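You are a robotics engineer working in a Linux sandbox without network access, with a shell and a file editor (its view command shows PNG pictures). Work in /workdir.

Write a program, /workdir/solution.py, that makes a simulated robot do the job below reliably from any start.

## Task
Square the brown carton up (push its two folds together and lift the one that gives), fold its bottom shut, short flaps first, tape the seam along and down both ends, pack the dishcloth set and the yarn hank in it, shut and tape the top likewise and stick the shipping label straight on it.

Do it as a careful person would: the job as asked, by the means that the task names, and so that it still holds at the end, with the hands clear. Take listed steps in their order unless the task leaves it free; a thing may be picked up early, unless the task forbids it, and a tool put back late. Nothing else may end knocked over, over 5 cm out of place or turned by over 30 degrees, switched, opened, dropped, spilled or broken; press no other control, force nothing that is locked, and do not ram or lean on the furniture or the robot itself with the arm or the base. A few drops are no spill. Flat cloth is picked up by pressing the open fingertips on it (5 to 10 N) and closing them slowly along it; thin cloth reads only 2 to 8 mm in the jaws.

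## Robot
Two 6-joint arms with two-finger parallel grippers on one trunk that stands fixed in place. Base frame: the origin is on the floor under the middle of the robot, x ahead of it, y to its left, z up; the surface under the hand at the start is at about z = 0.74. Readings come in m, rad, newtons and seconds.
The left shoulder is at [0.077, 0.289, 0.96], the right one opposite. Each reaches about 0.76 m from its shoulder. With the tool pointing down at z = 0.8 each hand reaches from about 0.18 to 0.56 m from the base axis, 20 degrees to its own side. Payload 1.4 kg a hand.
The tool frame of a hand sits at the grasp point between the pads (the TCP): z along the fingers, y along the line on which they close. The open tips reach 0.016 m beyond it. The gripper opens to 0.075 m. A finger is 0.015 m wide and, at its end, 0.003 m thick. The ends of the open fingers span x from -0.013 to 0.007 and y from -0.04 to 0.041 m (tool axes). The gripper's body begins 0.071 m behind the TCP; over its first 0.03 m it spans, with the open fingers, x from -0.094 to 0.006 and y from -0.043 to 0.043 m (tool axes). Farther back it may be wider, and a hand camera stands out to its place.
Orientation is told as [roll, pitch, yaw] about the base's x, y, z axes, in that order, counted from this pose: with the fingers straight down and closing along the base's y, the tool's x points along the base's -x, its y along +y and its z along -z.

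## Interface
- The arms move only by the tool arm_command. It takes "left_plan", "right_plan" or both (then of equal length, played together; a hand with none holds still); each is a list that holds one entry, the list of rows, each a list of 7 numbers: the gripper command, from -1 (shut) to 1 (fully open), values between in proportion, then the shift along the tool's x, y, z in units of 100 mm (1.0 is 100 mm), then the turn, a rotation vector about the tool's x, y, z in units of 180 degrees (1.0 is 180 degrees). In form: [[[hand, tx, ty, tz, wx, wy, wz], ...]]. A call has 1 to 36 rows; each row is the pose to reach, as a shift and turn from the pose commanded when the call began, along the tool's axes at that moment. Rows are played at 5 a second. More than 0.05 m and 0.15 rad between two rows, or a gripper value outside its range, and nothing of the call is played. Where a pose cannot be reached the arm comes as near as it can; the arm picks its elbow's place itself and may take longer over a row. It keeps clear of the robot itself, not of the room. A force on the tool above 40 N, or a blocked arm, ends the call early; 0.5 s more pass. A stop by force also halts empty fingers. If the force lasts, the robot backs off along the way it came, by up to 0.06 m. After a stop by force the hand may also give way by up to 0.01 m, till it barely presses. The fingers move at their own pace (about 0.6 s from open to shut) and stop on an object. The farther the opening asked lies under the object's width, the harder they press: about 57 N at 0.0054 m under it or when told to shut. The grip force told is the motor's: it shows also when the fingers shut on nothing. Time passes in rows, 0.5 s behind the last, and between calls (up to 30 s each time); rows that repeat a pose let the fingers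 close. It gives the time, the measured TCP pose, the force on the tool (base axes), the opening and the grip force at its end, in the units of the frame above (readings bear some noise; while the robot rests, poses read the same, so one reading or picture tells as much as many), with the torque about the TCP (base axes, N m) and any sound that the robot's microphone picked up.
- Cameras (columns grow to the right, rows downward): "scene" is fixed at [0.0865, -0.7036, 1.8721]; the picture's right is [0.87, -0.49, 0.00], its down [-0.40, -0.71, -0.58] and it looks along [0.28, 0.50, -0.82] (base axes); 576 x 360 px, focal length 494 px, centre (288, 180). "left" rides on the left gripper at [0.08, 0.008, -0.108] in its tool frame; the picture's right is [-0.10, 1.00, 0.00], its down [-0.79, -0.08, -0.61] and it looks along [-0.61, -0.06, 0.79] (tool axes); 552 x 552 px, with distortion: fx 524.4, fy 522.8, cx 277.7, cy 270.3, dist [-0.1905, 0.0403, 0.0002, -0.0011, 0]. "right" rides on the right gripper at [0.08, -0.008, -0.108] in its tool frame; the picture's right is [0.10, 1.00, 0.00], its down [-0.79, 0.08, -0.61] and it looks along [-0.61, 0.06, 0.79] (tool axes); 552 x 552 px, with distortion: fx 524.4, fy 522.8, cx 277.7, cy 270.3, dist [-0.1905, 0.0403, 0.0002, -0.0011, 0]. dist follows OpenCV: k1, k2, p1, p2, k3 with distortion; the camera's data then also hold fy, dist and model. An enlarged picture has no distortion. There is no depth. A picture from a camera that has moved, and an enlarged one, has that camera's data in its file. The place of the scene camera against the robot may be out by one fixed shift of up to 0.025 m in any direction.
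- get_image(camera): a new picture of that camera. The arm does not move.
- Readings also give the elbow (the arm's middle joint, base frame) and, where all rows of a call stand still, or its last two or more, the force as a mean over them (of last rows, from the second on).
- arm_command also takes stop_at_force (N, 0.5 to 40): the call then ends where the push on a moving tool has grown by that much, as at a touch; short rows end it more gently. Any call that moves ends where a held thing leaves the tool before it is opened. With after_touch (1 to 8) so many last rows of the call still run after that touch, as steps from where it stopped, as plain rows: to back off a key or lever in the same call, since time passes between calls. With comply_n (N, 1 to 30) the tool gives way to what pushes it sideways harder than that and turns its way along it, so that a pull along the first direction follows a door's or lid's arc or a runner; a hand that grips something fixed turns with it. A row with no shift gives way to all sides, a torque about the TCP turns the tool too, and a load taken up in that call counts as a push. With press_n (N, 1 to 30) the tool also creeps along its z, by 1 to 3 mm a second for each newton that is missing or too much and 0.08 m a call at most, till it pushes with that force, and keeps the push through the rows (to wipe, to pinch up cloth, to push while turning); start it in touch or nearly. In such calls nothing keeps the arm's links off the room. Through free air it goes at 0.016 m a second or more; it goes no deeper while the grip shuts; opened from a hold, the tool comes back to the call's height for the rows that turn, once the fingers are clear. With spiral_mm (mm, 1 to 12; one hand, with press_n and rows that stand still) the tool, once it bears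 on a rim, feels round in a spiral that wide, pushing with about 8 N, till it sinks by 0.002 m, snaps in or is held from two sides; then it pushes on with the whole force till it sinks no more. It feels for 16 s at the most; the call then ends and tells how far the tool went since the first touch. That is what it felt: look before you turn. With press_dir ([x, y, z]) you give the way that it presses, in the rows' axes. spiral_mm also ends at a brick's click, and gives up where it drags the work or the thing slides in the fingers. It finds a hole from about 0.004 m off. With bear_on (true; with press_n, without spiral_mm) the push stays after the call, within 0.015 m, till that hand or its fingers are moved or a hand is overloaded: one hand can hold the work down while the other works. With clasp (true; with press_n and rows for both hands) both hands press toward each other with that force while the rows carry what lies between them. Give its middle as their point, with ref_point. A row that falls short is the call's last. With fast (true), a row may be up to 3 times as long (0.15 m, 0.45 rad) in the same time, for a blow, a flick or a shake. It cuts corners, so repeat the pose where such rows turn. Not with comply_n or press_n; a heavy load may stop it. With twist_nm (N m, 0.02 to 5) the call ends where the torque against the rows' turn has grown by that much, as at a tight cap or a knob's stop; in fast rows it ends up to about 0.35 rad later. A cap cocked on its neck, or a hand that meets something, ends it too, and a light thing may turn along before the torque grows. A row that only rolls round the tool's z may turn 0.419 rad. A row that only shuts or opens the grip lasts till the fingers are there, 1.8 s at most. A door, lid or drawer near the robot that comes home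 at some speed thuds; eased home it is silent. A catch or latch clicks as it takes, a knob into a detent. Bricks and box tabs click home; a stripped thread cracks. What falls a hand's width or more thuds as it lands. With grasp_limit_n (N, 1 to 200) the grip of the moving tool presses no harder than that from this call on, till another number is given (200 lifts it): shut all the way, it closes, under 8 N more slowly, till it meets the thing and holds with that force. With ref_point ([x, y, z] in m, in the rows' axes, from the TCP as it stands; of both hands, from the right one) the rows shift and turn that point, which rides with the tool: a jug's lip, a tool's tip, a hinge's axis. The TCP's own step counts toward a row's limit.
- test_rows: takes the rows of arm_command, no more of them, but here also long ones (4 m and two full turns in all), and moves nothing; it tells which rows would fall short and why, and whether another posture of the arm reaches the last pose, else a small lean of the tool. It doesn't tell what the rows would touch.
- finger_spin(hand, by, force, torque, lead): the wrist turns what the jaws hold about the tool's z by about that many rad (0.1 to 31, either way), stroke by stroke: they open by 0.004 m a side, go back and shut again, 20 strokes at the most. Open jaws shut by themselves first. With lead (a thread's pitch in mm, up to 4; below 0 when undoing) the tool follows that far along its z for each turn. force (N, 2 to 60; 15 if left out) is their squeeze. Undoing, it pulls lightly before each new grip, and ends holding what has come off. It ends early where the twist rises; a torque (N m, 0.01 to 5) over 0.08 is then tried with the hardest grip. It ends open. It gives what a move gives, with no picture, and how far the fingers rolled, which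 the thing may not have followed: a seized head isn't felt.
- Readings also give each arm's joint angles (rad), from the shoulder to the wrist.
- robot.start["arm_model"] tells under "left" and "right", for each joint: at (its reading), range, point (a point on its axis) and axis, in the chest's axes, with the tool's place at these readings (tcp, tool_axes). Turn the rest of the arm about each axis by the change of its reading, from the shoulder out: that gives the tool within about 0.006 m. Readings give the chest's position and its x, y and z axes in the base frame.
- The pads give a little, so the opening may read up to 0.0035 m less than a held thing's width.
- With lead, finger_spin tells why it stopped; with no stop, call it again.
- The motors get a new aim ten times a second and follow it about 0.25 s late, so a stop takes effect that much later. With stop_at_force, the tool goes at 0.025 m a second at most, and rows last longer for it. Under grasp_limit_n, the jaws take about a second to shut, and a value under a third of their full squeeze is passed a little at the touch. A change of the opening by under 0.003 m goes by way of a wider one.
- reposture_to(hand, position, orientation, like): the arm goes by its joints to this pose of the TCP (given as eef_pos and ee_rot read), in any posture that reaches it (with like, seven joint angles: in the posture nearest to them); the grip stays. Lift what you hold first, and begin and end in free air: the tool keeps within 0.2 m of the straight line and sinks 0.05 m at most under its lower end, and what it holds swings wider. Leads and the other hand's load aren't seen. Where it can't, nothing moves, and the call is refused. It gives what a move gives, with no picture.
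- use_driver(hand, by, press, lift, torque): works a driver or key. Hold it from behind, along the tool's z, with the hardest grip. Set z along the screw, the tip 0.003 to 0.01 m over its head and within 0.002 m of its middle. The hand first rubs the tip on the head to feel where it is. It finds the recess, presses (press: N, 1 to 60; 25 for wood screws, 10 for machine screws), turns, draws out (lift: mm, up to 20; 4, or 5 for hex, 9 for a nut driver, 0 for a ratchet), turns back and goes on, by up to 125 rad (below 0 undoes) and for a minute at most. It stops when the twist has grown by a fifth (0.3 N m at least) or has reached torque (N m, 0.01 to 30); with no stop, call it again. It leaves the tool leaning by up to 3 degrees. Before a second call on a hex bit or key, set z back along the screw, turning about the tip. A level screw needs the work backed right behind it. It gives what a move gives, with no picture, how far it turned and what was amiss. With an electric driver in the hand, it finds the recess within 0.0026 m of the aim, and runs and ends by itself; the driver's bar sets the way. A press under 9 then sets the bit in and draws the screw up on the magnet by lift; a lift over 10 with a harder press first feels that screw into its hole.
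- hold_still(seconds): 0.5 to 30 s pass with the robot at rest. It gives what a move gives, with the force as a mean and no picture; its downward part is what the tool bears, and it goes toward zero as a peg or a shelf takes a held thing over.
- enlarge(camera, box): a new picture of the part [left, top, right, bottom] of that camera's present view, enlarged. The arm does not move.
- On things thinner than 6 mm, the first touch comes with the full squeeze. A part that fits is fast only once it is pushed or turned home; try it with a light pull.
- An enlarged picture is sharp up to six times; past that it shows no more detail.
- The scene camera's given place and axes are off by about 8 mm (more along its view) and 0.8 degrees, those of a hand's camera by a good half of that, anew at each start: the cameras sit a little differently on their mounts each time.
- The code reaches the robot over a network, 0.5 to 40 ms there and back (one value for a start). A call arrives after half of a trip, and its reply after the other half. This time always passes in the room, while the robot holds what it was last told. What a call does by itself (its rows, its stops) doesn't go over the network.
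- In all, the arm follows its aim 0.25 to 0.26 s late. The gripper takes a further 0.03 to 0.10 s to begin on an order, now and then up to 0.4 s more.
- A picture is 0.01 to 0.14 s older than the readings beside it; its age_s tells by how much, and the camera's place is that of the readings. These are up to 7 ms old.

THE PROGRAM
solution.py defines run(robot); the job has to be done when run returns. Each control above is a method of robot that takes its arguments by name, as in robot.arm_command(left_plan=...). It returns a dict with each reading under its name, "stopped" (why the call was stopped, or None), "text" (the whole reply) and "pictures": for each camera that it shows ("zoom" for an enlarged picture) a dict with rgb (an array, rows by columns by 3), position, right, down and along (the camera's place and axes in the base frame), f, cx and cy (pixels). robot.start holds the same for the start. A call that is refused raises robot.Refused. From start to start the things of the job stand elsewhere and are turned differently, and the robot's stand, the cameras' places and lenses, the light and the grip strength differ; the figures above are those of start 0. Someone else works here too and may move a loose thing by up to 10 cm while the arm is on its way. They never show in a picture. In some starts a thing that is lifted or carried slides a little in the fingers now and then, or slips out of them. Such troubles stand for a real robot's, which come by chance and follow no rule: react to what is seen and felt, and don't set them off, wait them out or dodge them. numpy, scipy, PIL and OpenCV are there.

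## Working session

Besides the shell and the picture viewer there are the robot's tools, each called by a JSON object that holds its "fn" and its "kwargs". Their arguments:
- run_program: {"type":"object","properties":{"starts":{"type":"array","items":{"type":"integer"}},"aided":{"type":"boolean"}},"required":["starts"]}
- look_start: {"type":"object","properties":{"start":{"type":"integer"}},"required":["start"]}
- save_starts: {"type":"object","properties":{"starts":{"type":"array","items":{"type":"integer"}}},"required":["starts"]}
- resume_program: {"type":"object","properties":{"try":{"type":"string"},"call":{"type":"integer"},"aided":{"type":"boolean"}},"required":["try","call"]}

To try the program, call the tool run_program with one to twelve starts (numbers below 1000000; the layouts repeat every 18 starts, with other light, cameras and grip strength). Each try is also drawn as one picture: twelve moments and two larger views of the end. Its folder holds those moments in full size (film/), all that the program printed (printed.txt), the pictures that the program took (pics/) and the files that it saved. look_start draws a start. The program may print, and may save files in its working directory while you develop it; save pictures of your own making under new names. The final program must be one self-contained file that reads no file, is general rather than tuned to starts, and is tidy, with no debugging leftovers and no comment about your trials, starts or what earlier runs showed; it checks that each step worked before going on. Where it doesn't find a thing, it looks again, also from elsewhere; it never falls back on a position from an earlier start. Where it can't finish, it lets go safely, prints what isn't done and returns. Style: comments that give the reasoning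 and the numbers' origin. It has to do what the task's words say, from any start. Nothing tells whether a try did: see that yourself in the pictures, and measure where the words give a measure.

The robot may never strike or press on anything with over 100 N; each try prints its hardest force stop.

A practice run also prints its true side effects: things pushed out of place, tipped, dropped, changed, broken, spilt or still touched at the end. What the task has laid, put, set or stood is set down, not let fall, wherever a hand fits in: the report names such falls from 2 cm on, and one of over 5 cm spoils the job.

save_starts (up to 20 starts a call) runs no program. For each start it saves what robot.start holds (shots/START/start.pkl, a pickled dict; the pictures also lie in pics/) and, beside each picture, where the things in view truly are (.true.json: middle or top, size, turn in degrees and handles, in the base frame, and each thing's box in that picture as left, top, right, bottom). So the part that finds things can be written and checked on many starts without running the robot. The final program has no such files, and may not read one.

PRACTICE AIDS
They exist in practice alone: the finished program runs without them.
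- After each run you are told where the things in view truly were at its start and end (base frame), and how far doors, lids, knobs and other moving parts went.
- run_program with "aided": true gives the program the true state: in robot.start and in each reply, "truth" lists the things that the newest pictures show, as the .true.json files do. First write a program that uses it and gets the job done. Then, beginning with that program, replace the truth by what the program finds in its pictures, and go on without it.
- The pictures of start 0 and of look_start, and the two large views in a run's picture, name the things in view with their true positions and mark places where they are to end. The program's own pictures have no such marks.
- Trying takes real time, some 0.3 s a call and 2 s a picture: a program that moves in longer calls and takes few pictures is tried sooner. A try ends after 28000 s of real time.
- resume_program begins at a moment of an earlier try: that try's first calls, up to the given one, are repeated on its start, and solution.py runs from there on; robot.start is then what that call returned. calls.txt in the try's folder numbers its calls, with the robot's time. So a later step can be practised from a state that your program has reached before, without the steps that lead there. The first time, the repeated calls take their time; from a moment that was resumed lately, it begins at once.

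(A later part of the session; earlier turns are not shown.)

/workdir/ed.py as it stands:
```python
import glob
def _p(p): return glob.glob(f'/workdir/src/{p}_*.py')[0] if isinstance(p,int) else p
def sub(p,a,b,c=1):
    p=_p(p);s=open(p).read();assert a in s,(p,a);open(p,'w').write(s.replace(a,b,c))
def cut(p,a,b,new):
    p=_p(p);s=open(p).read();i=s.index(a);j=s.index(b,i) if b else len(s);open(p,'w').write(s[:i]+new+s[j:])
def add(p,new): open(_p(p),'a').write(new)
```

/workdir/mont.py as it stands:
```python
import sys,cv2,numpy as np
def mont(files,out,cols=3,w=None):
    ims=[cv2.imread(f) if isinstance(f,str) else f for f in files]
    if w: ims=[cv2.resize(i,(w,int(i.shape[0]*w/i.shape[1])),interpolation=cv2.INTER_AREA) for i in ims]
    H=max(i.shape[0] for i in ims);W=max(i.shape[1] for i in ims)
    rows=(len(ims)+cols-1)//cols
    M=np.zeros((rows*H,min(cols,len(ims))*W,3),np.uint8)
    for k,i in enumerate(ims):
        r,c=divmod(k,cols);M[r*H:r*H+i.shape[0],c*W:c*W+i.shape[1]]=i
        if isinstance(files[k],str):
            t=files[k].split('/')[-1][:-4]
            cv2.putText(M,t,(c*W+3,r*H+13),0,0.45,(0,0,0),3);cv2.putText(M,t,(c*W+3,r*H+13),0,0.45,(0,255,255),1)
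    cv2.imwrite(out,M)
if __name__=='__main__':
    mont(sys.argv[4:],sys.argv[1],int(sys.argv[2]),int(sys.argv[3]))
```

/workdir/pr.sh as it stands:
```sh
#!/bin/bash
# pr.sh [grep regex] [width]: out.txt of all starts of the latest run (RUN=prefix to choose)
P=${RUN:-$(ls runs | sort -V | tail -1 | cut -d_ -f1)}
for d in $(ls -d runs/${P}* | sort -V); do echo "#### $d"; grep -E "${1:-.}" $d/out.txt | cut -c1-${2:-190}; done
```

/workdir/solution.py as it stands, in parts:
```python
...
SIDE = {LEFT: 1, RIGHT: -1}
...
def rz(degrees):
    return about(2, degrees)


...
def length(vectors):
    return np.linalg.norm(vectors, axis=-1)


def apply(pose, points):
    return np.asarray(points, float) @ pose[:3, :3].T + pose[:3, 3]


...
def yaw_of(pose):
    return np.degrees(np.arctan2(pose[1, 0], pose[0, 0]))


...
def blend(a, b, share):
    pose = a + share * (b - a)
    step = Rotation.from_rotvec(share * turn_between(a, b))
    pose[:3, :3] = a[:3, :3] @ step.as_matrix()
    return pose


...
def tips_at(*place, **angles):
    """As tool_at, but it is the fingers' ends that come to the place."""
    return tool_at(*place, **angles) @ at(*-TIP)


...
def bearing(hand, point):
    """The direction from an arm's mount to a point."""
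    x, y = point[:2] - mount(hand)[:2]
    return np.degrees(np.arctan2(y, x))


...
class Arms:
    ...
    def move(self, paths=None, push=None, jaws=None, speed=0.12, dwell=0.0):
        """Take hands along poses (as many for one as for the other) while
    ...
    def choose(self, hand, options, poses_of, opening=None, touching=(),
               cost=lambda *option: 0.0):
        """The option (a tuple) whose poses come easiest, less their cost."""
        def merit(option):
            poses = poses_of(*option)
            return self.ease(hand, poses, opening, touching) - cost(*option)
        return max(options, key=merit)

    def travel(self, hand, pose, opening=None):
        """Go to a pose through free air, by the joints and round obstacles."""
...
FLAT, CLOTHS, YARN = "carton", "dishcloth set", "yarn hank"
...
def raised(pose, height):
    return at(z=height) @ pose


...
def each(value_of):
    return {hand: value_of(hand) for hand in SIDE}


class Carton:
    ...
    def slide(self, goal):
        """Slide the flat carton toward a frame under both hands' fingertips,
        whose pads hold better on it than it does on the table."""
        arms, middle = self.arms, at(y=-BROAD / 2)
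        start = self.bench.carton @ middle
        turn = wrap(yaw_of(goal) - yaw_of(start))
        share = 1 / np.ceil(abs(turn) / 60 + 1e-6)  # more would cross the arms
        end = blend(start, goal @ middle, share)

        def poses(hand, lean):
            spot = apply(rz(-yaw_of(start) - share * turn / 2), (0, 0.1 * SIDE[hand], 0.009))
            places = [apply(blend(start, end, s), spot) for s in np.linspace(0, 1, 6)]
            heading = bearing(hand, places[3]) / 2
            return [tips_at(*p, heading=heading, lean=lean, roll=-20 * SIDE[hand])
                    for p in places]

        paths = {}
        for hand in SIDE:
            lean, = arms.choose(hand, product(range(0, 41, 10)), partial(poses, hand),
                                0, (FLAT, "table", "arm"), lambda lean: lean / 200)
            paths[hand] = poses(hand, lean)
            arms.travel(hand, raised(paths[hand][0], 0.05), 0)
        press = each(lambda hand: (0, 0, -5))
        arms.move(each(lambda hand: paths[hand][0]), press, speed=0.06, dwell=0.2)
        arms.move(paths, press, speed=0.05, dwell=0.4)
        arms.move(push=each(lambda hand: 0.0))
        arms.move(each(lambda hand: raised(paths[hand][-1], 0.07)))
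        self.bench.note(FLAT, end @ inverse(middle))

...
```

{"fn": "resume_program", "kwargs": {"try": "050_start13", "call": 113, "aided": true}}

```text
start 13: the program ran to its end; ended at 342 s after 65 calls; force stops 0; side effects: none; picture: runs/051_start13/film.png
truly, at the start (base frame, m): brown carton middle [0.51, 0.138, 0.742], turned -80.0 degrees; dishcloth set middle [0.47, 0.448, 0.765], turned -109.0 degrees; brown carton inside top [0.466, 0.13, 0.818], turned -80.0 degrees; yarn hank middle [0.689, 0.369, 0.766], turned -112.0 degrees; shipping label middle [0.699, -0.285, 0.815], turned -94.0 degrees; brown carton left bottom flap middle [0.42, 0.158, 0.748], turned to 0.0 degrees (shut 90.0, open 0.0); brown carton front bottom flap middle [0.423, 0.123, 0.742], turned to 0.0 degrees (shut 90.0, open 0.0); brown carton back bottom flap middle [0.449, -0.025, 0.751], turned to 0.0 degrees (shut 90.0, open 0.0); brown carton right bottom flap middle [0.458, -0.059, 0.744], turned to -0.0 degrees (shut 90.0, open 0.0); brown carton left wall middle [0.504, 0.173, 0.748], turned to 2.0 degrees (shut 90.0, open 0.0); brown carton back wall middle [0.536, -0.009, 0.751], turned to 178.0 degrees (shut 90.0, open 0.0); brown carton left top flap middle [0.588, 0.187, 0.748], turned to 0.0 degrees (shut 90.0, open 0.0); brown carton front top flap middle [0.598, 0.154, 0.742], turned to 0.0 degrees (shut 90.0, open 0.0); brown carton back top flap middle [0.624, 0.006, 0.751], turned to 0.0 degrees (shut 90.0, open 0.0)
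truly, at the end (base frame, m): brown carton middle [0.543, 0.152, 0.742], turned -76.0 degrees; dishcloth set middle [0.436, 0.458, 0.765], turned 180.0 degrees; brown carton inside top [0.5, 0.141, 0.818], turned -76.0 degrees; yarn hank middle [0.689, 0.37, 0.766], turned -112.0 degrees; shipping label middle [0.699, -0.285, 0.815], turned -94.0 degrees; brown carton back bottom flap middle [0.495, -0.016, 0.751], turned to 0.5 degrees (shut 90.0, open 0.0); brown carton back wall middle [0.581, 0.007, 0.751], turned to 178.0 degrees (shut 90.0, open 0.0); brown carton right bottom flap middle [0.508, -0.049, 0.744], turned to -0.1 degrees (shut 90.0, open 0.0); brown carton right wall middle [0.59, -0.028, 0.744], turned to 2.0 degrees (shut 90.0, open 0.0); brown carton front bottom flap middle [0.457, 0.13, 0.742], turned to 0.3 degrees (shut 90.0, open 0.0); brown carton left bottom flap middle [0.452, 0.165, 0.748], turned to 0.0 degrees (shut 90.0, open 0.0); brown carton back top flap middle [0.667, 0.029, 0.751], turned to 0.0 degrees (shut 90.0, open 0.0); brown carton left wall middle [0.535, 0.186, 0.748], turned to 2.0 degrees (shut 90.0, open 0.0); brown carton right top flap middle [0.672, -0.006, 0.744], turned to 0.0 degrees (shut 90.0, open 0.0); brown carton front top flap middle [0.629, 0.174, 0.742], turned to 0.0 degrees (shut 90.0, open 0.0); brown carton left top flap middle [0.617, 0.207, 0.748], turned to 0.0 degrees (shut 90.0, open 0.0)
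truly, parts that move: brown carton left bottom flap turns from 90 (shut) to 0 (open) degrees: 0 at the start, 0 to 0 on the way, 0 at the end; brown carton front bottom flap turns from 90 (shut) to 0 (open) degrees: 0 at the start, 0 to 0.3 on the way, 0.3 at the end; brown carton back bottom flap turns from 90 (shut) to 0 (open) degrees: 0 at the start, 0 to 0.5 on the way, 0.5 at the end; brown carton right bottom flap turns from 90 (shut) to 0 (open) degrees: -0 at the start, -0.1 to 0.1 on the way, -0.1 at the end; brown carton left wall turns from 90 (shut) to 0 (open) degrees: 2 at the start, 2 to 2 on the way, 2 at the end; brown carton back wall turns from 90 (shut) to 0 (open) degrees: 178 at the start, 178 to 178 on the way, 178 at the end; brown carton left top flap turns from 90 (shut) to 0 (open) degrees: 0 at the start, 0 to 0 on the way, 0 at the end; brown carton front top flap turns from 90 (shut) to 0 (open) degrees: 0 at the start, 0 to 0 on the way, 0 at the end
```

```bash
cd /workdir && ./pr.sh 'EXP|==|!!|WARN'
```

```text
#### runs/051_start13
[113] == STEP 2 laying the flat carton ready t 176.7 cpu 1
[115] WARN reach  right [0.65 1.43 0.24 1.47 1.57 0.65] -0.0245
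[119] EXP 0 0 0 0 4 z 0.0115 tip 0.0056 carton 0.0027 [1.5, -2.8, 8.0]
[119] WARN reach travel:497 right [0.69 1.43 0.24 1.46 1.55 0.69] -0.3965
[120] WARN reach  right [0.57 1.49 0.24 1.22 1.28 0.6 ] -0.0133
[124] EXP 0 20 0 0 4 z 0.0124 tip 0.0225 carton 0.0168 [2.7, 2.9, 3.7]
[129] EXP 20 0 0 0 4 z 0.0138 tip 0.0062 carton 0.0065 [2.0, -3.3, 8.3]
[129] WARN reach travel:497 right [0.68 1.39 0.24 1.2  1.8  0.67] -0.2843
[135] EXP 40 0 0 0 4 z 0.0173 tip 0.0181 carton 0.0151 [1.6, 3.4, 3.8]
[140] EXP 20 20 0 0 4 z 0.0146 tip 0.0362 carton 0.0293 [-2.4, -3.4, 6.3]
[145] EXP 40 20 0 0 4 z 0.018 tip 0.0316 carton -0.004 [1.4, 2.4, 2.7]
[147] WARN reach  right [ 0.8   1.48  0.24  1.18  1.82 -0.8 ] -0.05
[151] EXP 20 0 90 0 4 z 0.0115 tip 0.0057 carton 0.0076 [2.1, -0.7, 6.2]
[151] WARN reach travel:497 right [ 0.87  1.42  0.24  1.22  1.83 -0.75] -0.2188
[156] EXP 40 0 90 0 4 z 0.0124 tip 0.0205 carton 0.0149 [2.4, 3.2, 3.3]
[158] WARN reach  right [0.68 1.45 0.24 1.18 1.79 0.65] -0.0374
[160] WARN reach  right [0.74 1.45 0.24 1.18 1.8  0.7 ] -0.4359
[162] EXP 20 0 0 0.07 4 z 0.014 tip 0.0135 carton 0.0116 [1.2, -1.7, 4.9]
[162] WARN reach travel:497 right [0.73 1.39 0.24 1.22 1.81 0.71] -0.1948
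[168] EXP 40 0 0 0.07 4 z 0.0175 tip 0.0206 carton 0.0094 [2.3, 4.4, 5.5]
[170] WARN reach  right [0.7  1.49 0.24 1.14 1.79 0.67] -0.2262
[173] EXP 20 0 0 0 2 z 0.0139 tip 0.012 carton 0.0087 [0.4, -2.8, 2.5]
[173] WARN reach travel:497 right [0.72 1.42 0.24 1.22 1.8  0.69] -0.2034
[178] EXP 20 0 0 0 8 z 0.0143 tip 0.0032 carton 0.0004 [-1.6, 4.1, 11.7]
[178] == DONE t 341.5 T mid(.559,.078,.746,14.7) fw[.539,.151,.742]-76 t0 wall 2 b[0,0,0,0] t[0,0,0,0]
```

```bash
cd /workdir && python3 - <<'E'
from ed import *
cut(7,"        def poses(hand, lean):\n            spot","        arms.move(push=each(lambda hand: 0.0))",'''        def places(hand):
            spot = apply(rz(-yaw_of(start) - share * turn / 2), (0, 0.1 * SIDE[hand], 0.012))
            return np.array([apply(blend(start, end, s), spot) for s in np.linspace(0, 1, 6)])

        def poses(hand, lean):
            heading = bearing(hand, places(hand)[3])
            return [tips_at(*place, heading=heading, lean=lean) for place in places(hand)]

        def drag(hand):
            """Pressed with 3 N, the carton takes 2 N a hand to slide."""
            ways = np.gradient(places(hand), axis=0)
            return 2 * ways / (length(ways)[:, None] + 0.0005) + (0, 0, -3)

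        paths = {}
        for hand in SIDE:
            lean, = arms.choose(hand, product(range(0, 41, 5)), partial(poses, hand),
                                0, (FLAT, "table", "arm"), lambda lean: abs(lean - 15) / 100)
            paths[hand] = poses(hand, lean)
            arms.travel(hand, raised(paths[hand][0], 0.05), 0)
        arms.move(each(lambda hand: paths[hand][0]), each(lambda hand: (0, 0, -3)), speed=0.06)
        arms.move(paths, each(drag), speed=0.05, dwell=0.4)
''')
E
W='together:14(3[5-9]|4[0-3])$ 2 left' python3 build.py 3 runs/050_start0/ck3; grep -n "RIGHT: right(0)}, speed=0.025" solution.py
```

```text
1441:        arms.move({LEFT: left(), RIGHT: right(0)}, speed=0.025)
```

{"fn": "resume_program", "kwargs": {"try": "050_start0", "call": 129, "aided": true}}

```text
start 0: the program ran to its end; ended at 382 s after 66 calls; force stops 0; side effects: none; picture: runs/052_start0/film.png
truly, at the start (base frame, m): brown carton middle [0.488, -0.075, 0.742], turned -70.0 degrees; dishcloth set middle [0.402, 0.171, 0.765], turned -100.0 degrees; brown carton inside top [0.446, -0.09, 0.818], turned -70.0 degrees; yarn hank middle [0.6, 0.201, 0.766], turned -78.0 degrees; shipping label middle [0.603, -0.386, 0.815], turned -78.0 degrees; brown carton front bottom flap middle [0.404, -0.104, 0.742], turned to 0.0 degrees (shut 90.0, open 0.0); brown carton back bottom flap middle [0.454, -0.246, 0.751], turned to 0.0 degrees (shut 90.0, open 0.0); brown carton left bottom flap middle [0.396, -0.07, 0.748], turned to 0.0 degrees (shut 90.0, open 0.0); brown carton back wall middle [0.538, -0.216, 0.751], turned to 178.0 degrees (shut 90.0, open 0.0); brown carton left wall middle [0.476, -0.042, 0.748], turned to 2.0 degrees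 (shut 90.0, open 0.0); brown carton front top flap middle [0.571, -0.045, 0.742], turned to 0.0 degrees (shut 90.0, open 0.0); brown carton left top flap middle [0.556, -0.013, 0.748], turned to 0.0 degrees (shut 90.0, open 0.0); brown carton back top flap middle [0.622, -0.186, 0.751], turned to 0.0 degrees (shut 90.0, open 0.0); label feeder middle [0.629, -0.38, 0.777], turned -78.0 degrees; red tape gun middle [0.419, -0.508, 0.769], turned -74.0 degrees
truly, at the end (base frame, m): brown carton middle [0.449, 0.114, 0.742], turned -88.0 degrees; dishcloth set middle [0.308, 0.371, 0.765], turned 91.0 degrees; yarn hank middle [0.606, 0.203, 0.766], turned -82.0 degrees; shipping label middle [0.603, -0.386, 0.815], turned -78.0 degrees; brown carton left bottom flap middle [0.362, 0.22, 0.819], turned to -0.0 degrees (shut 90.0, open 0.0); brown carton left wall middle [0.446, 0.222, 0.819], turned to 87.2 degrees (shut 90.0, open 0.0); red tape gun middle [0.419, -0.508, 0.769], turned -74.0 degrees; brown carton back bottom flap middle [0.361, 0.104, 0.895], turned to 0.0 degrees (shut 90.0, open 0.0); brown carton left top flap middle [0.531, 0.223, 0.819], turned to 1.1 degrees (shut 90.0, open 0.0); brown carton back wall middle [0.45, 0.107, 0.895], turned to 92.8 degrees (shut 90.0, open 0.0); brown carton back top flap middle [0.538, 0.109, 0.896], turned to -0.5 degrees (shut 90.0, open 0.0); brown carton front bottom flap middle [0.361, 0.111, 0.742], turned to 0.1 degrees (shut 90.0, open 0.0)
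truly, parts that move: brown carton front bottom flap turns from 90 (shut) to 0 (open) degrees: 0 at the start, 0 to 0.1 on the way, 0.1 at the end; brown carton back bottom flap turns from 90 (shut) to 0 (open) degrees: 0 at the start, 0 to 0 on the way, 0 at the end; brown carton left bottom flap turns from 90 (shut) to 0 (open) degrees: 0 at the start, 0 to 0 on the way, -0 at the end; brown carton back wall turns from 90 (shut) to 0 (open) degrees: 178 at the start, 45 to 178 on the way, 92.8 at the end; brown carton left wall turns from 90 (shut) to 0 (open) degrees: 2 at the start, 2 to 135 on the way, 87.2 at the end; brown carton front top flap turns from 90 (shut) to 0 (open) degrees: 0 at the start, 0 to 0.1 on the way, 0 at the end; brown carton left top flap turns from 90 (shut) to 0 (open) degrees: 0 at the start, 0 to 5 on the way, 1.1 at the end; brown carton back top flap turns from 90 (shut) to 0 (open) degrees: 0 at the start, -0.5 to 0 on the way, -0.5 at the end
```

```bash
cd /workdir && ./pr.sh . 160
```

```text
#### runs/052_start0
[129] == STEP 3 squaring the carton up t 235.6 cpu 1
[129]  choose _stop_left_fold:1410 l [15.0, 50.0] spare 0.69 gap 0.020 dishcloth set 0.0s
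[130]  choose push_folds_together:1420 r [5.0] spare 0.42 gap 0.036 robot 0.0s
[132] table [-0.005  0.139 -0.   ] [-0.003 -0.283  0.   ]
[134] w push_folds_together:1441 l[ -1 134 0][1 5 1] r[ -4 -281 0][-2 -1 1] T fw[.431,.04,.742]-88 t0 wall 2 b[0,-,0,0] t[0,-,0,0]
[136] w push_folds_together:1441 l[ -3 120 0][1 1 0] r[ -2 -270 1][-2 -1 1] T fw[.431,.04,.742]-88 t0 wall 2 b[0,-,0,0] t[0,-,0,0]
[138] w push_folds_together:1441 l[ -2 112 1][0 0 0] r[ 0 -267 2][-2 -2 0] T fw[.431,.042,.742]-88 t0 wall 2 b[0,-,0,0] t[0,-,0,0]
[140] sq 2 6 span 0.3702 [-0.004  0.108 -0.   ] [ 0.001 -0.262  0.003] 4.6 -5.3  2 b
[141] sq 8 14 span 0.3697 [-0.003  0.108 -0.   ] [-0.001 -0.261  0.012] 12.7 -13.8  2 b
[142] sq 22 18 span 0.3643 [-0.003  0.108 -0.001] [-0.003 -0.252  0.052] 15.6 -15.9  21 
[143] sq 22 21 span 0.3643 [-0.003  0.108 -0.001] [-0.003 -0.252  0.053] 17.5 -18.3  22 
[144] sq 22 24 span 0.3638 [-0.002  0.108 -0.001] [-0.003 -0.252  0.054] 20.1 -21.0  22 
[145] sq 22 27 span 0.3634 [-0.002  0.108 -0.001] [-0.002 -0.251  0.056] 21.4 -24.4  23 
[146] sq 22 30 span 0.3626 [-0.001  0.107 -0.001] [-0.002 -0.25   0.059] 24.0 -25.9  24 
[147] sq 30 14 span 0.36 [-0.003  0.108 -0.001] [-0.002 -0.245  0.07 ] 10.9 -11.0  29 
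[148] sq 40 9 span 0.3521 [-0.004  0.109 -0.   ] [-0.002 -0.231  0.091] 6.4 -8.4  38 
[149] sq 55 6 span 0.3362 [-0.004  0.109 -0.   ] [-0.001 -0.206  0.117] 3.5 -5.2  52 
[150] sq 75 4 span 0.301 [-0.004  0.109 -0.   ] [ 0.    -0.155  0.144] 1.8 -5.0  75 
[151] sq 75 3 span 0.301 [-0.005  0.109 -0.   ] [ 0.    -0.155  0.144] 2.3 -4.4  75 
[155] carton (0.431, 0.048, 1.5) [29.952] iou 0.972 T mid(.432,-0.018,.78,2.3) fw[.429,.047,.742]-88 t0 wall 29 b[0,0,0,0] t[0,0,0,0]
[155]  choose _stop_left_fold:1410 l [15.0, 50.0] spare 0.69 gap 0.019 dishcloth set 0.0s
[156]  choose fold_over:1463 r [10.0] spare 0.80 gap 0.029 robot 0.0s
[161] 110 T mid(.429,.08,.812,4.1) fw[.432,.046,.744]-86 t1 wall 118 b[0,0,0,0] t[0,0,0,0]
[164] 140 T mid(.433,.12,.796,3.6) fw[.437,.067,.742]-87 t0 wall 135 b[0,0,0,0] t[0,0,0,0]
[168] carton (0.437, 0.071, 2.3) [81.989] iou 0.974 T mid(.434,.06,.818,3.3) fw[.434,.065,.742]-87 t0 wall 86 b[0,0,0,0] t[0,0,0,0]
[168]  choose _stop_left_fold:1410 l [0.0, 50.0] spare 0.66 gap 0.014 dishcloth set 0.0s
[169]  choose fold_over:1463 r [15.0] spare 0.78 gap 0.028 robot 0.0s
[174] 110 T mid(.432,.098,.81,3.1) fw[.434,.061,.743]-87 t1 wall 120 b[0,0,0,0] t[5,0,0,0]
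[177] 140 T mid(.439,.144,.796,2.6) fw[.442,.091,.742]-88 t0 wall 135 b[0,0,0,0] t[1,0,0,0]
[181] carton (0.442, 0.095, 1.3) [82.498] iou 0.973 T mid(.438,.084,.818,2.6) fw[.439,.088,.742]-88 t0 wall 86 b[0,0,0,0] t[1,0,0,0]
[181]  choose _stop_left_fold:1410 l [0.0, 50.0] spare 0.67 gap 0.017 dishcloth set 0.0s
[182]  choose fold_over:1463 r [15.0] spare 0.61 gap 0.025 robot 0.0s
[187] 110 T mid(.437,.123,.81,2.1) fw[.439,.086,.743]-88 t1 wall 120 b[0,0,0,0] t[5,0,0,0]
[190] 140 T mid(.445,.168,.796,2.1) fw[.446,.114,.742]-88 t0 wall 135 b[0,0,0,0] t[1,0,0,0]
[195] carton (0.446, 0.117, 0.3) [83.05] iou 0.974 T fw[.442,.112,.742]-88 t0 wall 87 b[0,-,0,0] t[1,-,-,0]
[195] == DONE t 382.4 T fw[.442,.112,.742]-88 t0 wall 87 b[0,-,0,0] t[1,-,-,0]
```

```bash
cd /workdir && cat exp/e9.py exp/e10.py exp/e11.py exp/e12.py; sed -n '/^def side/,$p' src/x0.py; ls exp
```

```text
def main(b):
    b.zoom((.47,.2,.8),0.5)
    C=box(b);D=pose((.40,.04,TZ))
    b.go(right=[sh(b.aim['right'],V(-.03,-.04,0))])
    tumble(b,C,pose((.44,.05,TZ)),.0768,0,0,sxs=(1,))
    tumble(b,box(b),D,.0768,.1255,sxs=(1,))
    both(b,lambda h,s:D@side(h,(0,s*.2,.23),40,20,1))
    both(b,lambda h,s:D@tip((0,s*.2,.23),pitch=20,roll=-40*s))
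    both(b,lambda h,s:D@side(h,(0,s*.17,.23),50,10))
    b.zoom((.4,.04,.85),0.4);b.angles();b.pic('left');b.pic('right')
    b.save('inv')
    C=box(b);print(C)
    def short(h,s,a,r=.055): a=rad(a);return C@side(h,(0,s*(.113-r*np.sin(a)),.1725+.003+r*np.cos(a)),45)
    both(b,lambda h,s:short(h,s,-15))
    for a in (20,45,70,90,110,125):
        both(b,lambda h,s:short(h,s,a),v=.008);b.rep('left',a);b.angles()
    b.call('hold_still',seconds=3);b.angles()
    both(b,lambda h,s:[short(h,s,a) for a in(100,70,40)]+[sh(short(h,s,0),V(0,0,.04))],v=.015);b.angles()
    b.zoom((.4,.04,.85),0.4);b.angles()
    b.save('sh')
def main(b):
    b.zoom((.4,.04,.85),0.5)
    C=box(b);print(C);H=.178
    A=lambda z,x=-.02:C@pose((x,.06,H+z),Rz(rad(-15)))@side('left',(0,-.12,0),42,5,1)
    def pinch(h,e,a,out=0,rho=62): return C@pose((e*.0755,0,H),Ry(-e*rad(a)))@side(h,(0.001*e,SIDE[h]*(.08+out),.048),rho,0,1)
    P=lambda a,out=0:pinch('right',1,a,out,58)
    both(b,lambda h,s:[C@tip((0,s*.2,.25),pitch=25,roll=-45*s),C@side(h,(0,s*.18,.25),55,20,1)],gl=-1,gr=grip(.05))
    b.go([A(.09,0),A(.06)],[P(4,.07),P(4,.05)])
    b.go(A(-.008),P(4),v=.01,hold=1);b.angles()
    b.go(gr=-1,hold=3)
    b.go(right=[P(20),P(45)],fr=(0,0,-3),v=.008)
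    b.go([A(.04,-.025),A(.09,-.025)],[P(62),P(88)],fr=(0,0,-5),v=.012);b.angles()
    b.go(left=[C@side('left',(0,.18,.28),45,20,1),tip((.35,.3,1.0),pitch=25,roll=-30)],hold=10)
    b.go(right=P(52),v=.01);b.go(gr=grip(.025),hold=2);b.go(right=P(52,.06),v=.012);b.angles()
    C=box(b);D=pose((.40,.02,TZ),Rz(rad(-90)))
    N=lambda t,a,up=0,z=0:blend(C,D,t)@pose((-.0755,0,H+z),Ry(rad(a)))@side('right',(0,0,.05+up),38,0,-1)
    b.go(right=[C@tip((0,-.18,.28),pitch=30,roll=45),N(0,0,.05)],gr=grip(.05));b.go(right=N(0,0),v=.01);b.go(gr=-1,hold=3);b.rep('right')
    b.go(right=[N(t,0,0,.003) for t in np.linspace(0,1,7)],v=.015);b.angles()
    for a in (25,50,62,72):
        b.go(right=N(1,a),fr=(0,0,-5),v=.008);b.rep('right',a);b.angles()
    b.go(right=N(1,72),fr=(0,0,-5),hold=30);b.zoom((.4,.04,.85),0.4)
    b.go(right=N(1,45),v=.01);b.go(gr=grip(.02),hold=2);b.go(right=[N(1,43,.045),N(1,35,.08)],v=.012);b.angles()
    b.go(right=tip((.35,-.2,1.02),pitch=20,roll=20,spin=40))
    b.zoom((.4,.04,.85),0.4);b.angles()
    b.save('lo')
    C=box(b)
    L=lambda z,x=0:C@side('right',(x,-.05,H+z),35,0)
    b.go(L(.09,-.005),gl=1)
    for z,f in ((.05,3),(.02,10),(0,18)):
        b.go(left=L(z,-z/10),v=.006,fl=(0,0,-f));b.rep('left');b.angles()
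    b.go(gl=grip(.045),hold=2);b.go(fl=(0,0,-14))
    b.zoom((.4,.04,.85),0.4);b.angles();b.pic('left')
    take_gun(b)
    b.go(right=[tool((.42,-.28,1.05),pitch=45,spin=90),tool((.48,-.25,1.13),pitch=90,spin=0),tool((.55,-.12,1.13),yaw=70,pitch=90)],fr=(0,0,5))
    b.zoom((.4,-.1,.85),0.6);b.angles()
    b.save('held')
def main(b):
    b.zoom((.4,.04,.85),0.5)
    C=box(b);print(C);H=.178;g=.055
    A=lambda z,x=-.02:C@pose((x,.06,H+z),Rz(rad(-15)))@side('left',(0,-.12,0),42,5,1)
    def pinch(h,e,a,out=0,rho=62): return C@pose((e*.0755,0,H),Ry(-e*rad(a)))@side(h,(0.001*e,SIDE[h]*(.08+out),.048),rho,0,1)
    P=lambda a,out=0:pinch('right',1,a,out,57)
    def N(a,up=0,y=0):
        r=.058-.01*a/90;return C@side('left',(-.0785+r*np.sin(rad(a)),y,H+.002+r*np.cos(rad(a))+up),18,np.interp(a,(0,65),(15,0)),1)@pose((0,-g/2,0))
    both(b,lambda h,s:[C@tip((0,s*.2,.25),pitch=25,roll=-45*s),C@side(h,(0,s*.18,.25),55,20,1)],gl=-1,gr=grip(.05))
    b.go([A(.09,0),A(.06)],[P(4,.07),P(4,.05)])
    b.go(A(-.008),P(4),v=.01,hold=1);b.angles()
    b.go(gr=-1,hold=3)
    b.go(right=[P(20),P(45)],fr=(0,0,-3),v=.008)
    b.go([A(.04,-.025),A(.095,-.025)],[P(58),P(72)],fr=(0,0,-4),v=.012);b.angles()
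    b.go(left=N(-12,.04),gl=grip(g));b.go(left=N(-12),v=.012);b.angles()
    b.save('n')
    a=0;F=5
    for i in range(12):
        n=C[:3,:3]@V(np.cos(rad(a)),0,-np.sin(rad(a)))*F
        b.go(N(a+12),P(72),fl=n,fr=(-n[0],-n[1],-3),v=.008)
        p=ap(inv(C)@b.at('left'),(-.003,g/2,.016));m=deg(np.arctan2(p[0]+.0785,p[2]-H-.002))
        b.rep('left',(round(a),F,round(m),np.hypot(p[0]+.0785,p[2]-H-.002).round(3)));b.angles()
        F+=2 if m-a<6 else -1.5 if m-a>16 else 0;a=m
        if a>68 or F>16: break
    b.zoom((.4,.04,.85),0.4)
    b.go(gr=grip(.012),fr=(0,0,0),hold=2);b.angles();b.go(right=P(72,.06),v=.012);b.angles()
    b.go(N(90),fl=(0,0,-12),v=.008);b.rep('left');b.angles()
    b.go(right=[P(45,.1),tip((.35,-.2,1.02),pitch=20,roll=20,spin=40)])
    b.zoom((.4,.04,.85),0.4);b.angles();b.pic('left')
    b.save('lo')
    take_gun(b)
    b.go(right=[tool((.42,-.28,1.05),pitch=45,spin=90),tool((.45,-.2,1.13),pitch=90,spin=0)],fr=(0,0,5))
    b.zoom((.4,-.1,.85),0.6);b.angles();gun(b)
    b.save('held')
def main(b):
    H=.178
    b.go(right=sh(b.aim['right'],V(0,-.14,.03)))
    b.go(sh(b.aim['left'],V(-.02,-.17,0)),fl=(0,-3,-9),v=.012);b.go(fl=(0,0,-15))
    b.zoom((.4,-.04,.85),0.5)
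    C=box2(b);Rc=C[:3,:3]
    G=lambda y,z,a:C@tool((0,y,H+z),pitch=90,spin=a)@inv(ROLLER)
    def st(tag):
        print(b.n,tag,'roller',ap(inv(box2(b))@b.at('right'),ROLLER[:3,3])-V(0,0,H),b.F('right'),b.last['right_moment'],[l for l in b.last['text'].split('\n') if 'heard' in l],*[b.truth['brown carton'][k] for k in('centre','yaw','tilt')])
    b.go(right=[G(-.145,-.052,0)],v=.015);st('near')
    b.go(right=G(-.124,-.052,0),fr=Rc@(0,5,0),v=.006,hold=5);st('wall')
    b.go(right=[G(-.124,-.012,0),G(-.124,.0,0),G(-.124,.022,0)],fr=[Rc@f for f in((0,4,2),(0,0,2),(0,0,2))],v=.006);st('up')
    b.go(right=G(-.095,.022,0),fr=(0,2,0),v=.006);st('over')
    b.go(right=G(-.095,.013,0),fr=(0,2,-8),v=.006);st('top')
    b.go(right=G(-.07,.013,0),fr=(0,2,-8),v=.006);st('top')
    b.go(fr=(0,0,-8))
    b.save('t1')
    b.go(fl=(0,0,0));b.go(sh(b.aim['left'],V(0,.02,.06)),v=.012);b.go(tool((.4,.45,1.0),pitch=20));st('left away')
    b.go(right=G(.02,.013,20),fr=(0,2,-10),v=.006);st('top')
    b.go(right=G(.095,.013,50),fr=(0,2,-10),v=.006);st('top')
    b.zoom(ap(C,(0,0,H)),.35)
    b.save('t2')
    b.go(right=[G(.10,.013,50),G(.122,.013,52)],fr=[(0,2,-2),(0,1,0)],v=.006);st('over')
    b.go(right=G(.124,-.012,52),fr=(0,0,-2),v=.006);st('down')
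    b.go(right=G(.118,-.06,52),fr=(0,-1.5,-2),v=.006);st('down')
    b.zoom(ap(C,(0,0.1,H)),.2)
    b.save('t3')
    for a in (44,36,28,20):
        b.go(right=G(.106+max(.012,.0286*np.cos(rad(26.4+a))),-.06,a),fr=(0,0,-2),v=.006);st(a)
    b.zoom(ap(C,(0,0.1,H)),.2)
    b.go(right=G(.16,-.06,25),v=.006);st('away')
    b.zoom(ap(C,(0,0.1,H)),.2)
def side(h,p,rho=55,phi=0,sx=-1):
    """tip at p, fingers leaning inward by rho, closing along x, swung about y by phi"""
    s=SIDE[h];d=V(np.sin(rad(phi)),0,-np.cos(rad(phi)));n=V(0,-s,0)
    z=n*np.sin(rad(rho))+d*np.cos(rad(rho));x=sx*(n*np.cos(rad(rho))-d*np.sin(rad(rho)))
    return pose(p,frame(z,x=x))@pose((.003,0,-.016))
def box(b):
    l,r=[V(*b.truth[k+' wall']['centre']) for k in SIDE];d=l-r
    return pose((*((l+r)/2)[:2],TZ),Rz(np.arctan2(-d[0],d[1])))
def both(b,f,force=None,**k):
    return b.go(f('left',1),f('right',-1),fl=None if force is None else force(1),fr=None if force is None else force(-1),**k)
def tumble(b,C,D,z0,z1,turn=90,off=(0,0),sxs=(1,-1)):
    def B(t,up=0):
        a=t*rad(turn);return blend(C,D,t)@pose((0,0,z0*np.cos(a)+z1*abs(np.sin(a))+up),Ry(a))
    par={}
    for h,s in SIDE.items():
        c=[(min(ik(h,B(t,.02)@side(h,(off[0],s*g,off[1]),rho,phi,sx))[1] for t in (0,.5,1) for g in(.113,.145)),rho,phi,sx) for rho,sx in((55,1),(60,-1)) if sx in sxs for phi in range(-60,90,3)]
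        par[h]=max(c);print(h,par[h])
    at=lambda h,s,t,gap=0,up=0:B(t,up)@side(h,(off[0],s*(.113+gap),off[1]),*par[h][1:])
    both(b,lambda h,s:at(h,s,0,.03,.07),gl=grip(.06),gr=grip(.06))
    both(b,lambda h,s:[at(h,s,0,.03),at(h,s,0,.015)],v=.02)
    F=lambda s:C[:3,:3]@(0,-7*s,0)
    both(b,lambda h,s:at(h,s,0),F,v=.005,hold=1);b.rep('left');b.rep('right');b.angles()
    both(b,lambda h,s:[at(h,s,t,0,.02) for t in np.linspace(0,1,10)],F,v=.015,w=.08);b.rep('left');b.rep('right');b.angles()
    both(b,lambda h,s:at(h,s,1,0,-.003),F,v=.005);b.angles()
    both(b,lambda h,s:[at(h,s,1,0,-.003),at(h,s,1,.035)],v=.01);b.angles()
def gun(b,tag=''):
    t=b.truth['red tape gun'];T=b.at('right')
    print('  gun',tag,t['centre'],t['yaw'],t['tilt'],'in tool c',ap(inv(T),t['centre']),'h',ap(inv(T),t['handles'][0]),[k for k in b.truth if 'tape' in k])
ROLLER=pose((0.192,0.0335,-0.009))
def take_gun(b):
    t=b.truth['red tape gun'];yaw=t['yaw'];u=V(np.cos(rad(yaw)),np.sin(rad(yaw)),0)
    p=V(*t['handles'][0])+u*0.04
    G=lambda z:tip((p[0],p[1],TZ+z),spin=yaw+180)
    b.go(right=G(.15),gr=0.5)
    b.go(right=G(0.004),v=.012,hold=2)
    b.go(gr=-1,hold=4);b.rep('right');gun(b)
    b.go(right=G(.2),v=.012,fr=(0,0,5))
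def box2(b,s=1):
    t=b.truth['brown carton'];return pose((*t['centre'][:2],TZ),Rz(rad((t['yaw']+180)%180-90)))@pose((.0765*s,-.003,0))
c1.py
e1.py
e10.py
e11.py
e12.py
e13.py
e14.py
e15.py
e16.py
e2.py
e3.py
e4.py
e5.py
e6.py
e7.py
e8.py
e9.py
f1.py
```

```bash
cd /workdir && ls runs | tr '\n' ' '; rm -f v/a.png; python3 mont.py v/a.png 3 520 $(ls runs/031_start4/pics/*zoom.png | tail -3) $(ls runs/03[3-5]_start4/pics/*zoom.png | tail -6)
```

```text
002_start5 003_start4 004_start4 005_start5 006_start5 007_start10 008_start10 009_start10 010_start4 011_start4 012_start4 013_start4 014_start4 015_start4 016_start4 017_start4 018_start4 019_start4 020_start4 021_start4 022_start4 023_start4 024_start4 025_start4 026_start4 027_start4 028_start4 029_start4 030_start4 031_start4 032_start4 033_start4 034_start4 035_start4 036_start4 037_start0 037_start10 037_start13 037_start14 037_start2 038_start13 039_start13 040_start0 040_start13 041_start0 041_start13 042_start0 042_start13 043_start13 044_start13 045_start13 046_start0 047_start0 047_start13 047_start4 048_start0 049_start0 049_start13 050_start0 050_start13 051_start13 052_start0 
```

View /workdir/v/a.png

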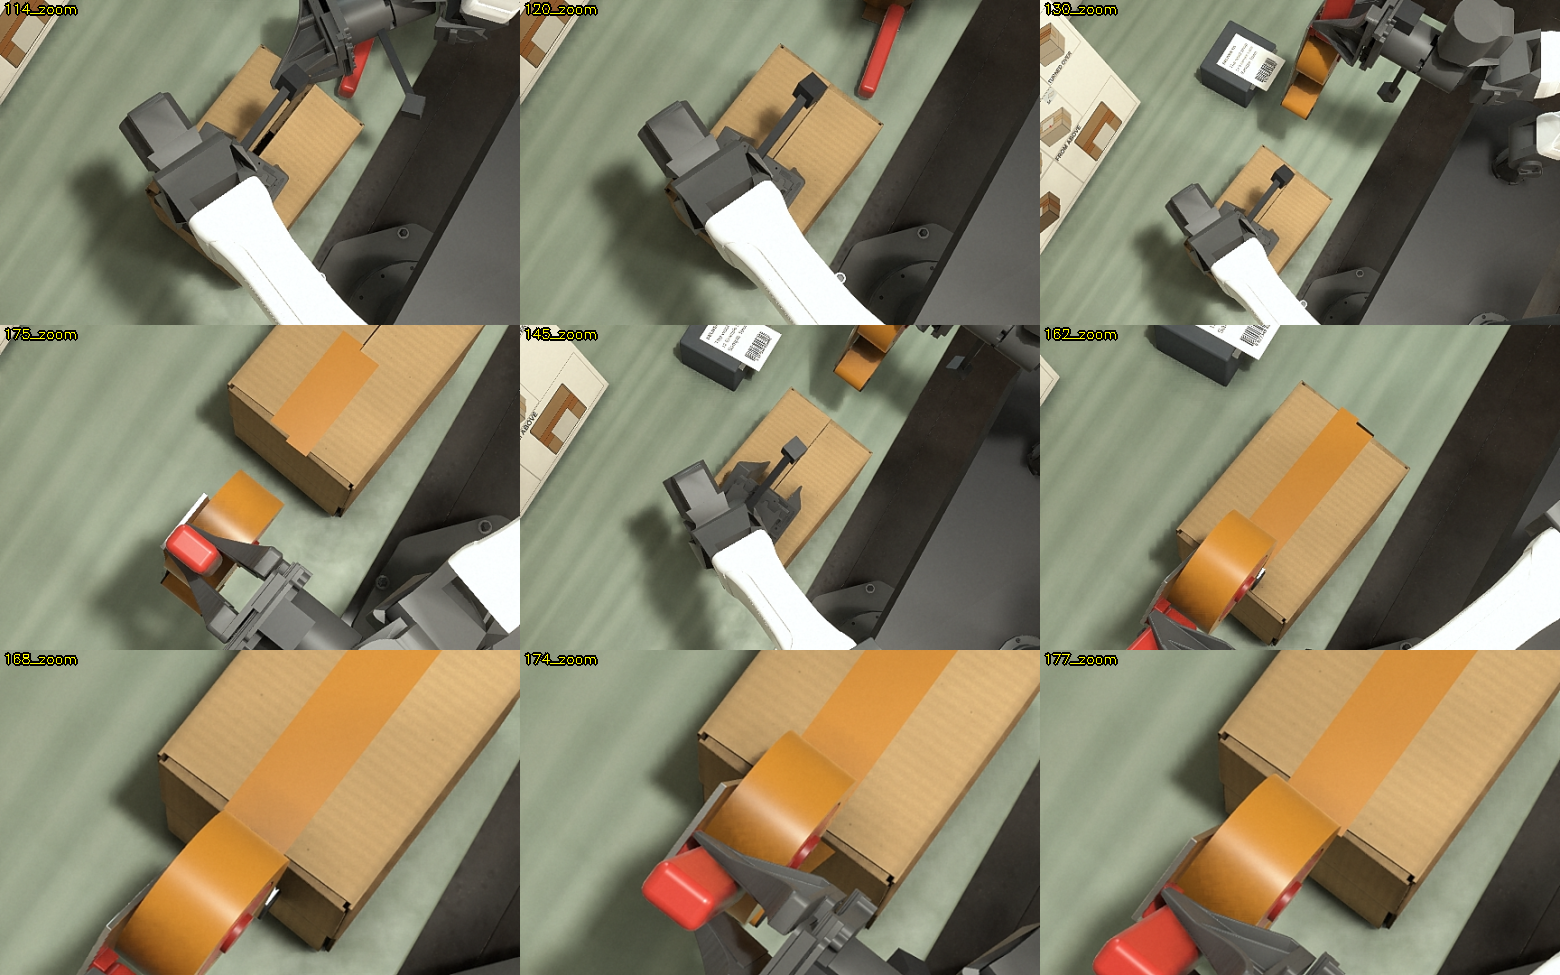

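```bash
cd /workdir && ls runs/050_start13/pics | head -12 | tr '\n' ' '; rm -f v/a.png; python3 mont.py v/a.png 2 700 $(ls runs/050_start13/pics/*zoom.png | sed -n 2,5p)
```

```text
000_left.json 000_left.png 000_right.json 000_right.png 000_scene.json 000_scene.png 004_zoom.json 004_zoom.png 007_scene.json 007_scene.png 008_zoom.json 008_zoom.png 
```

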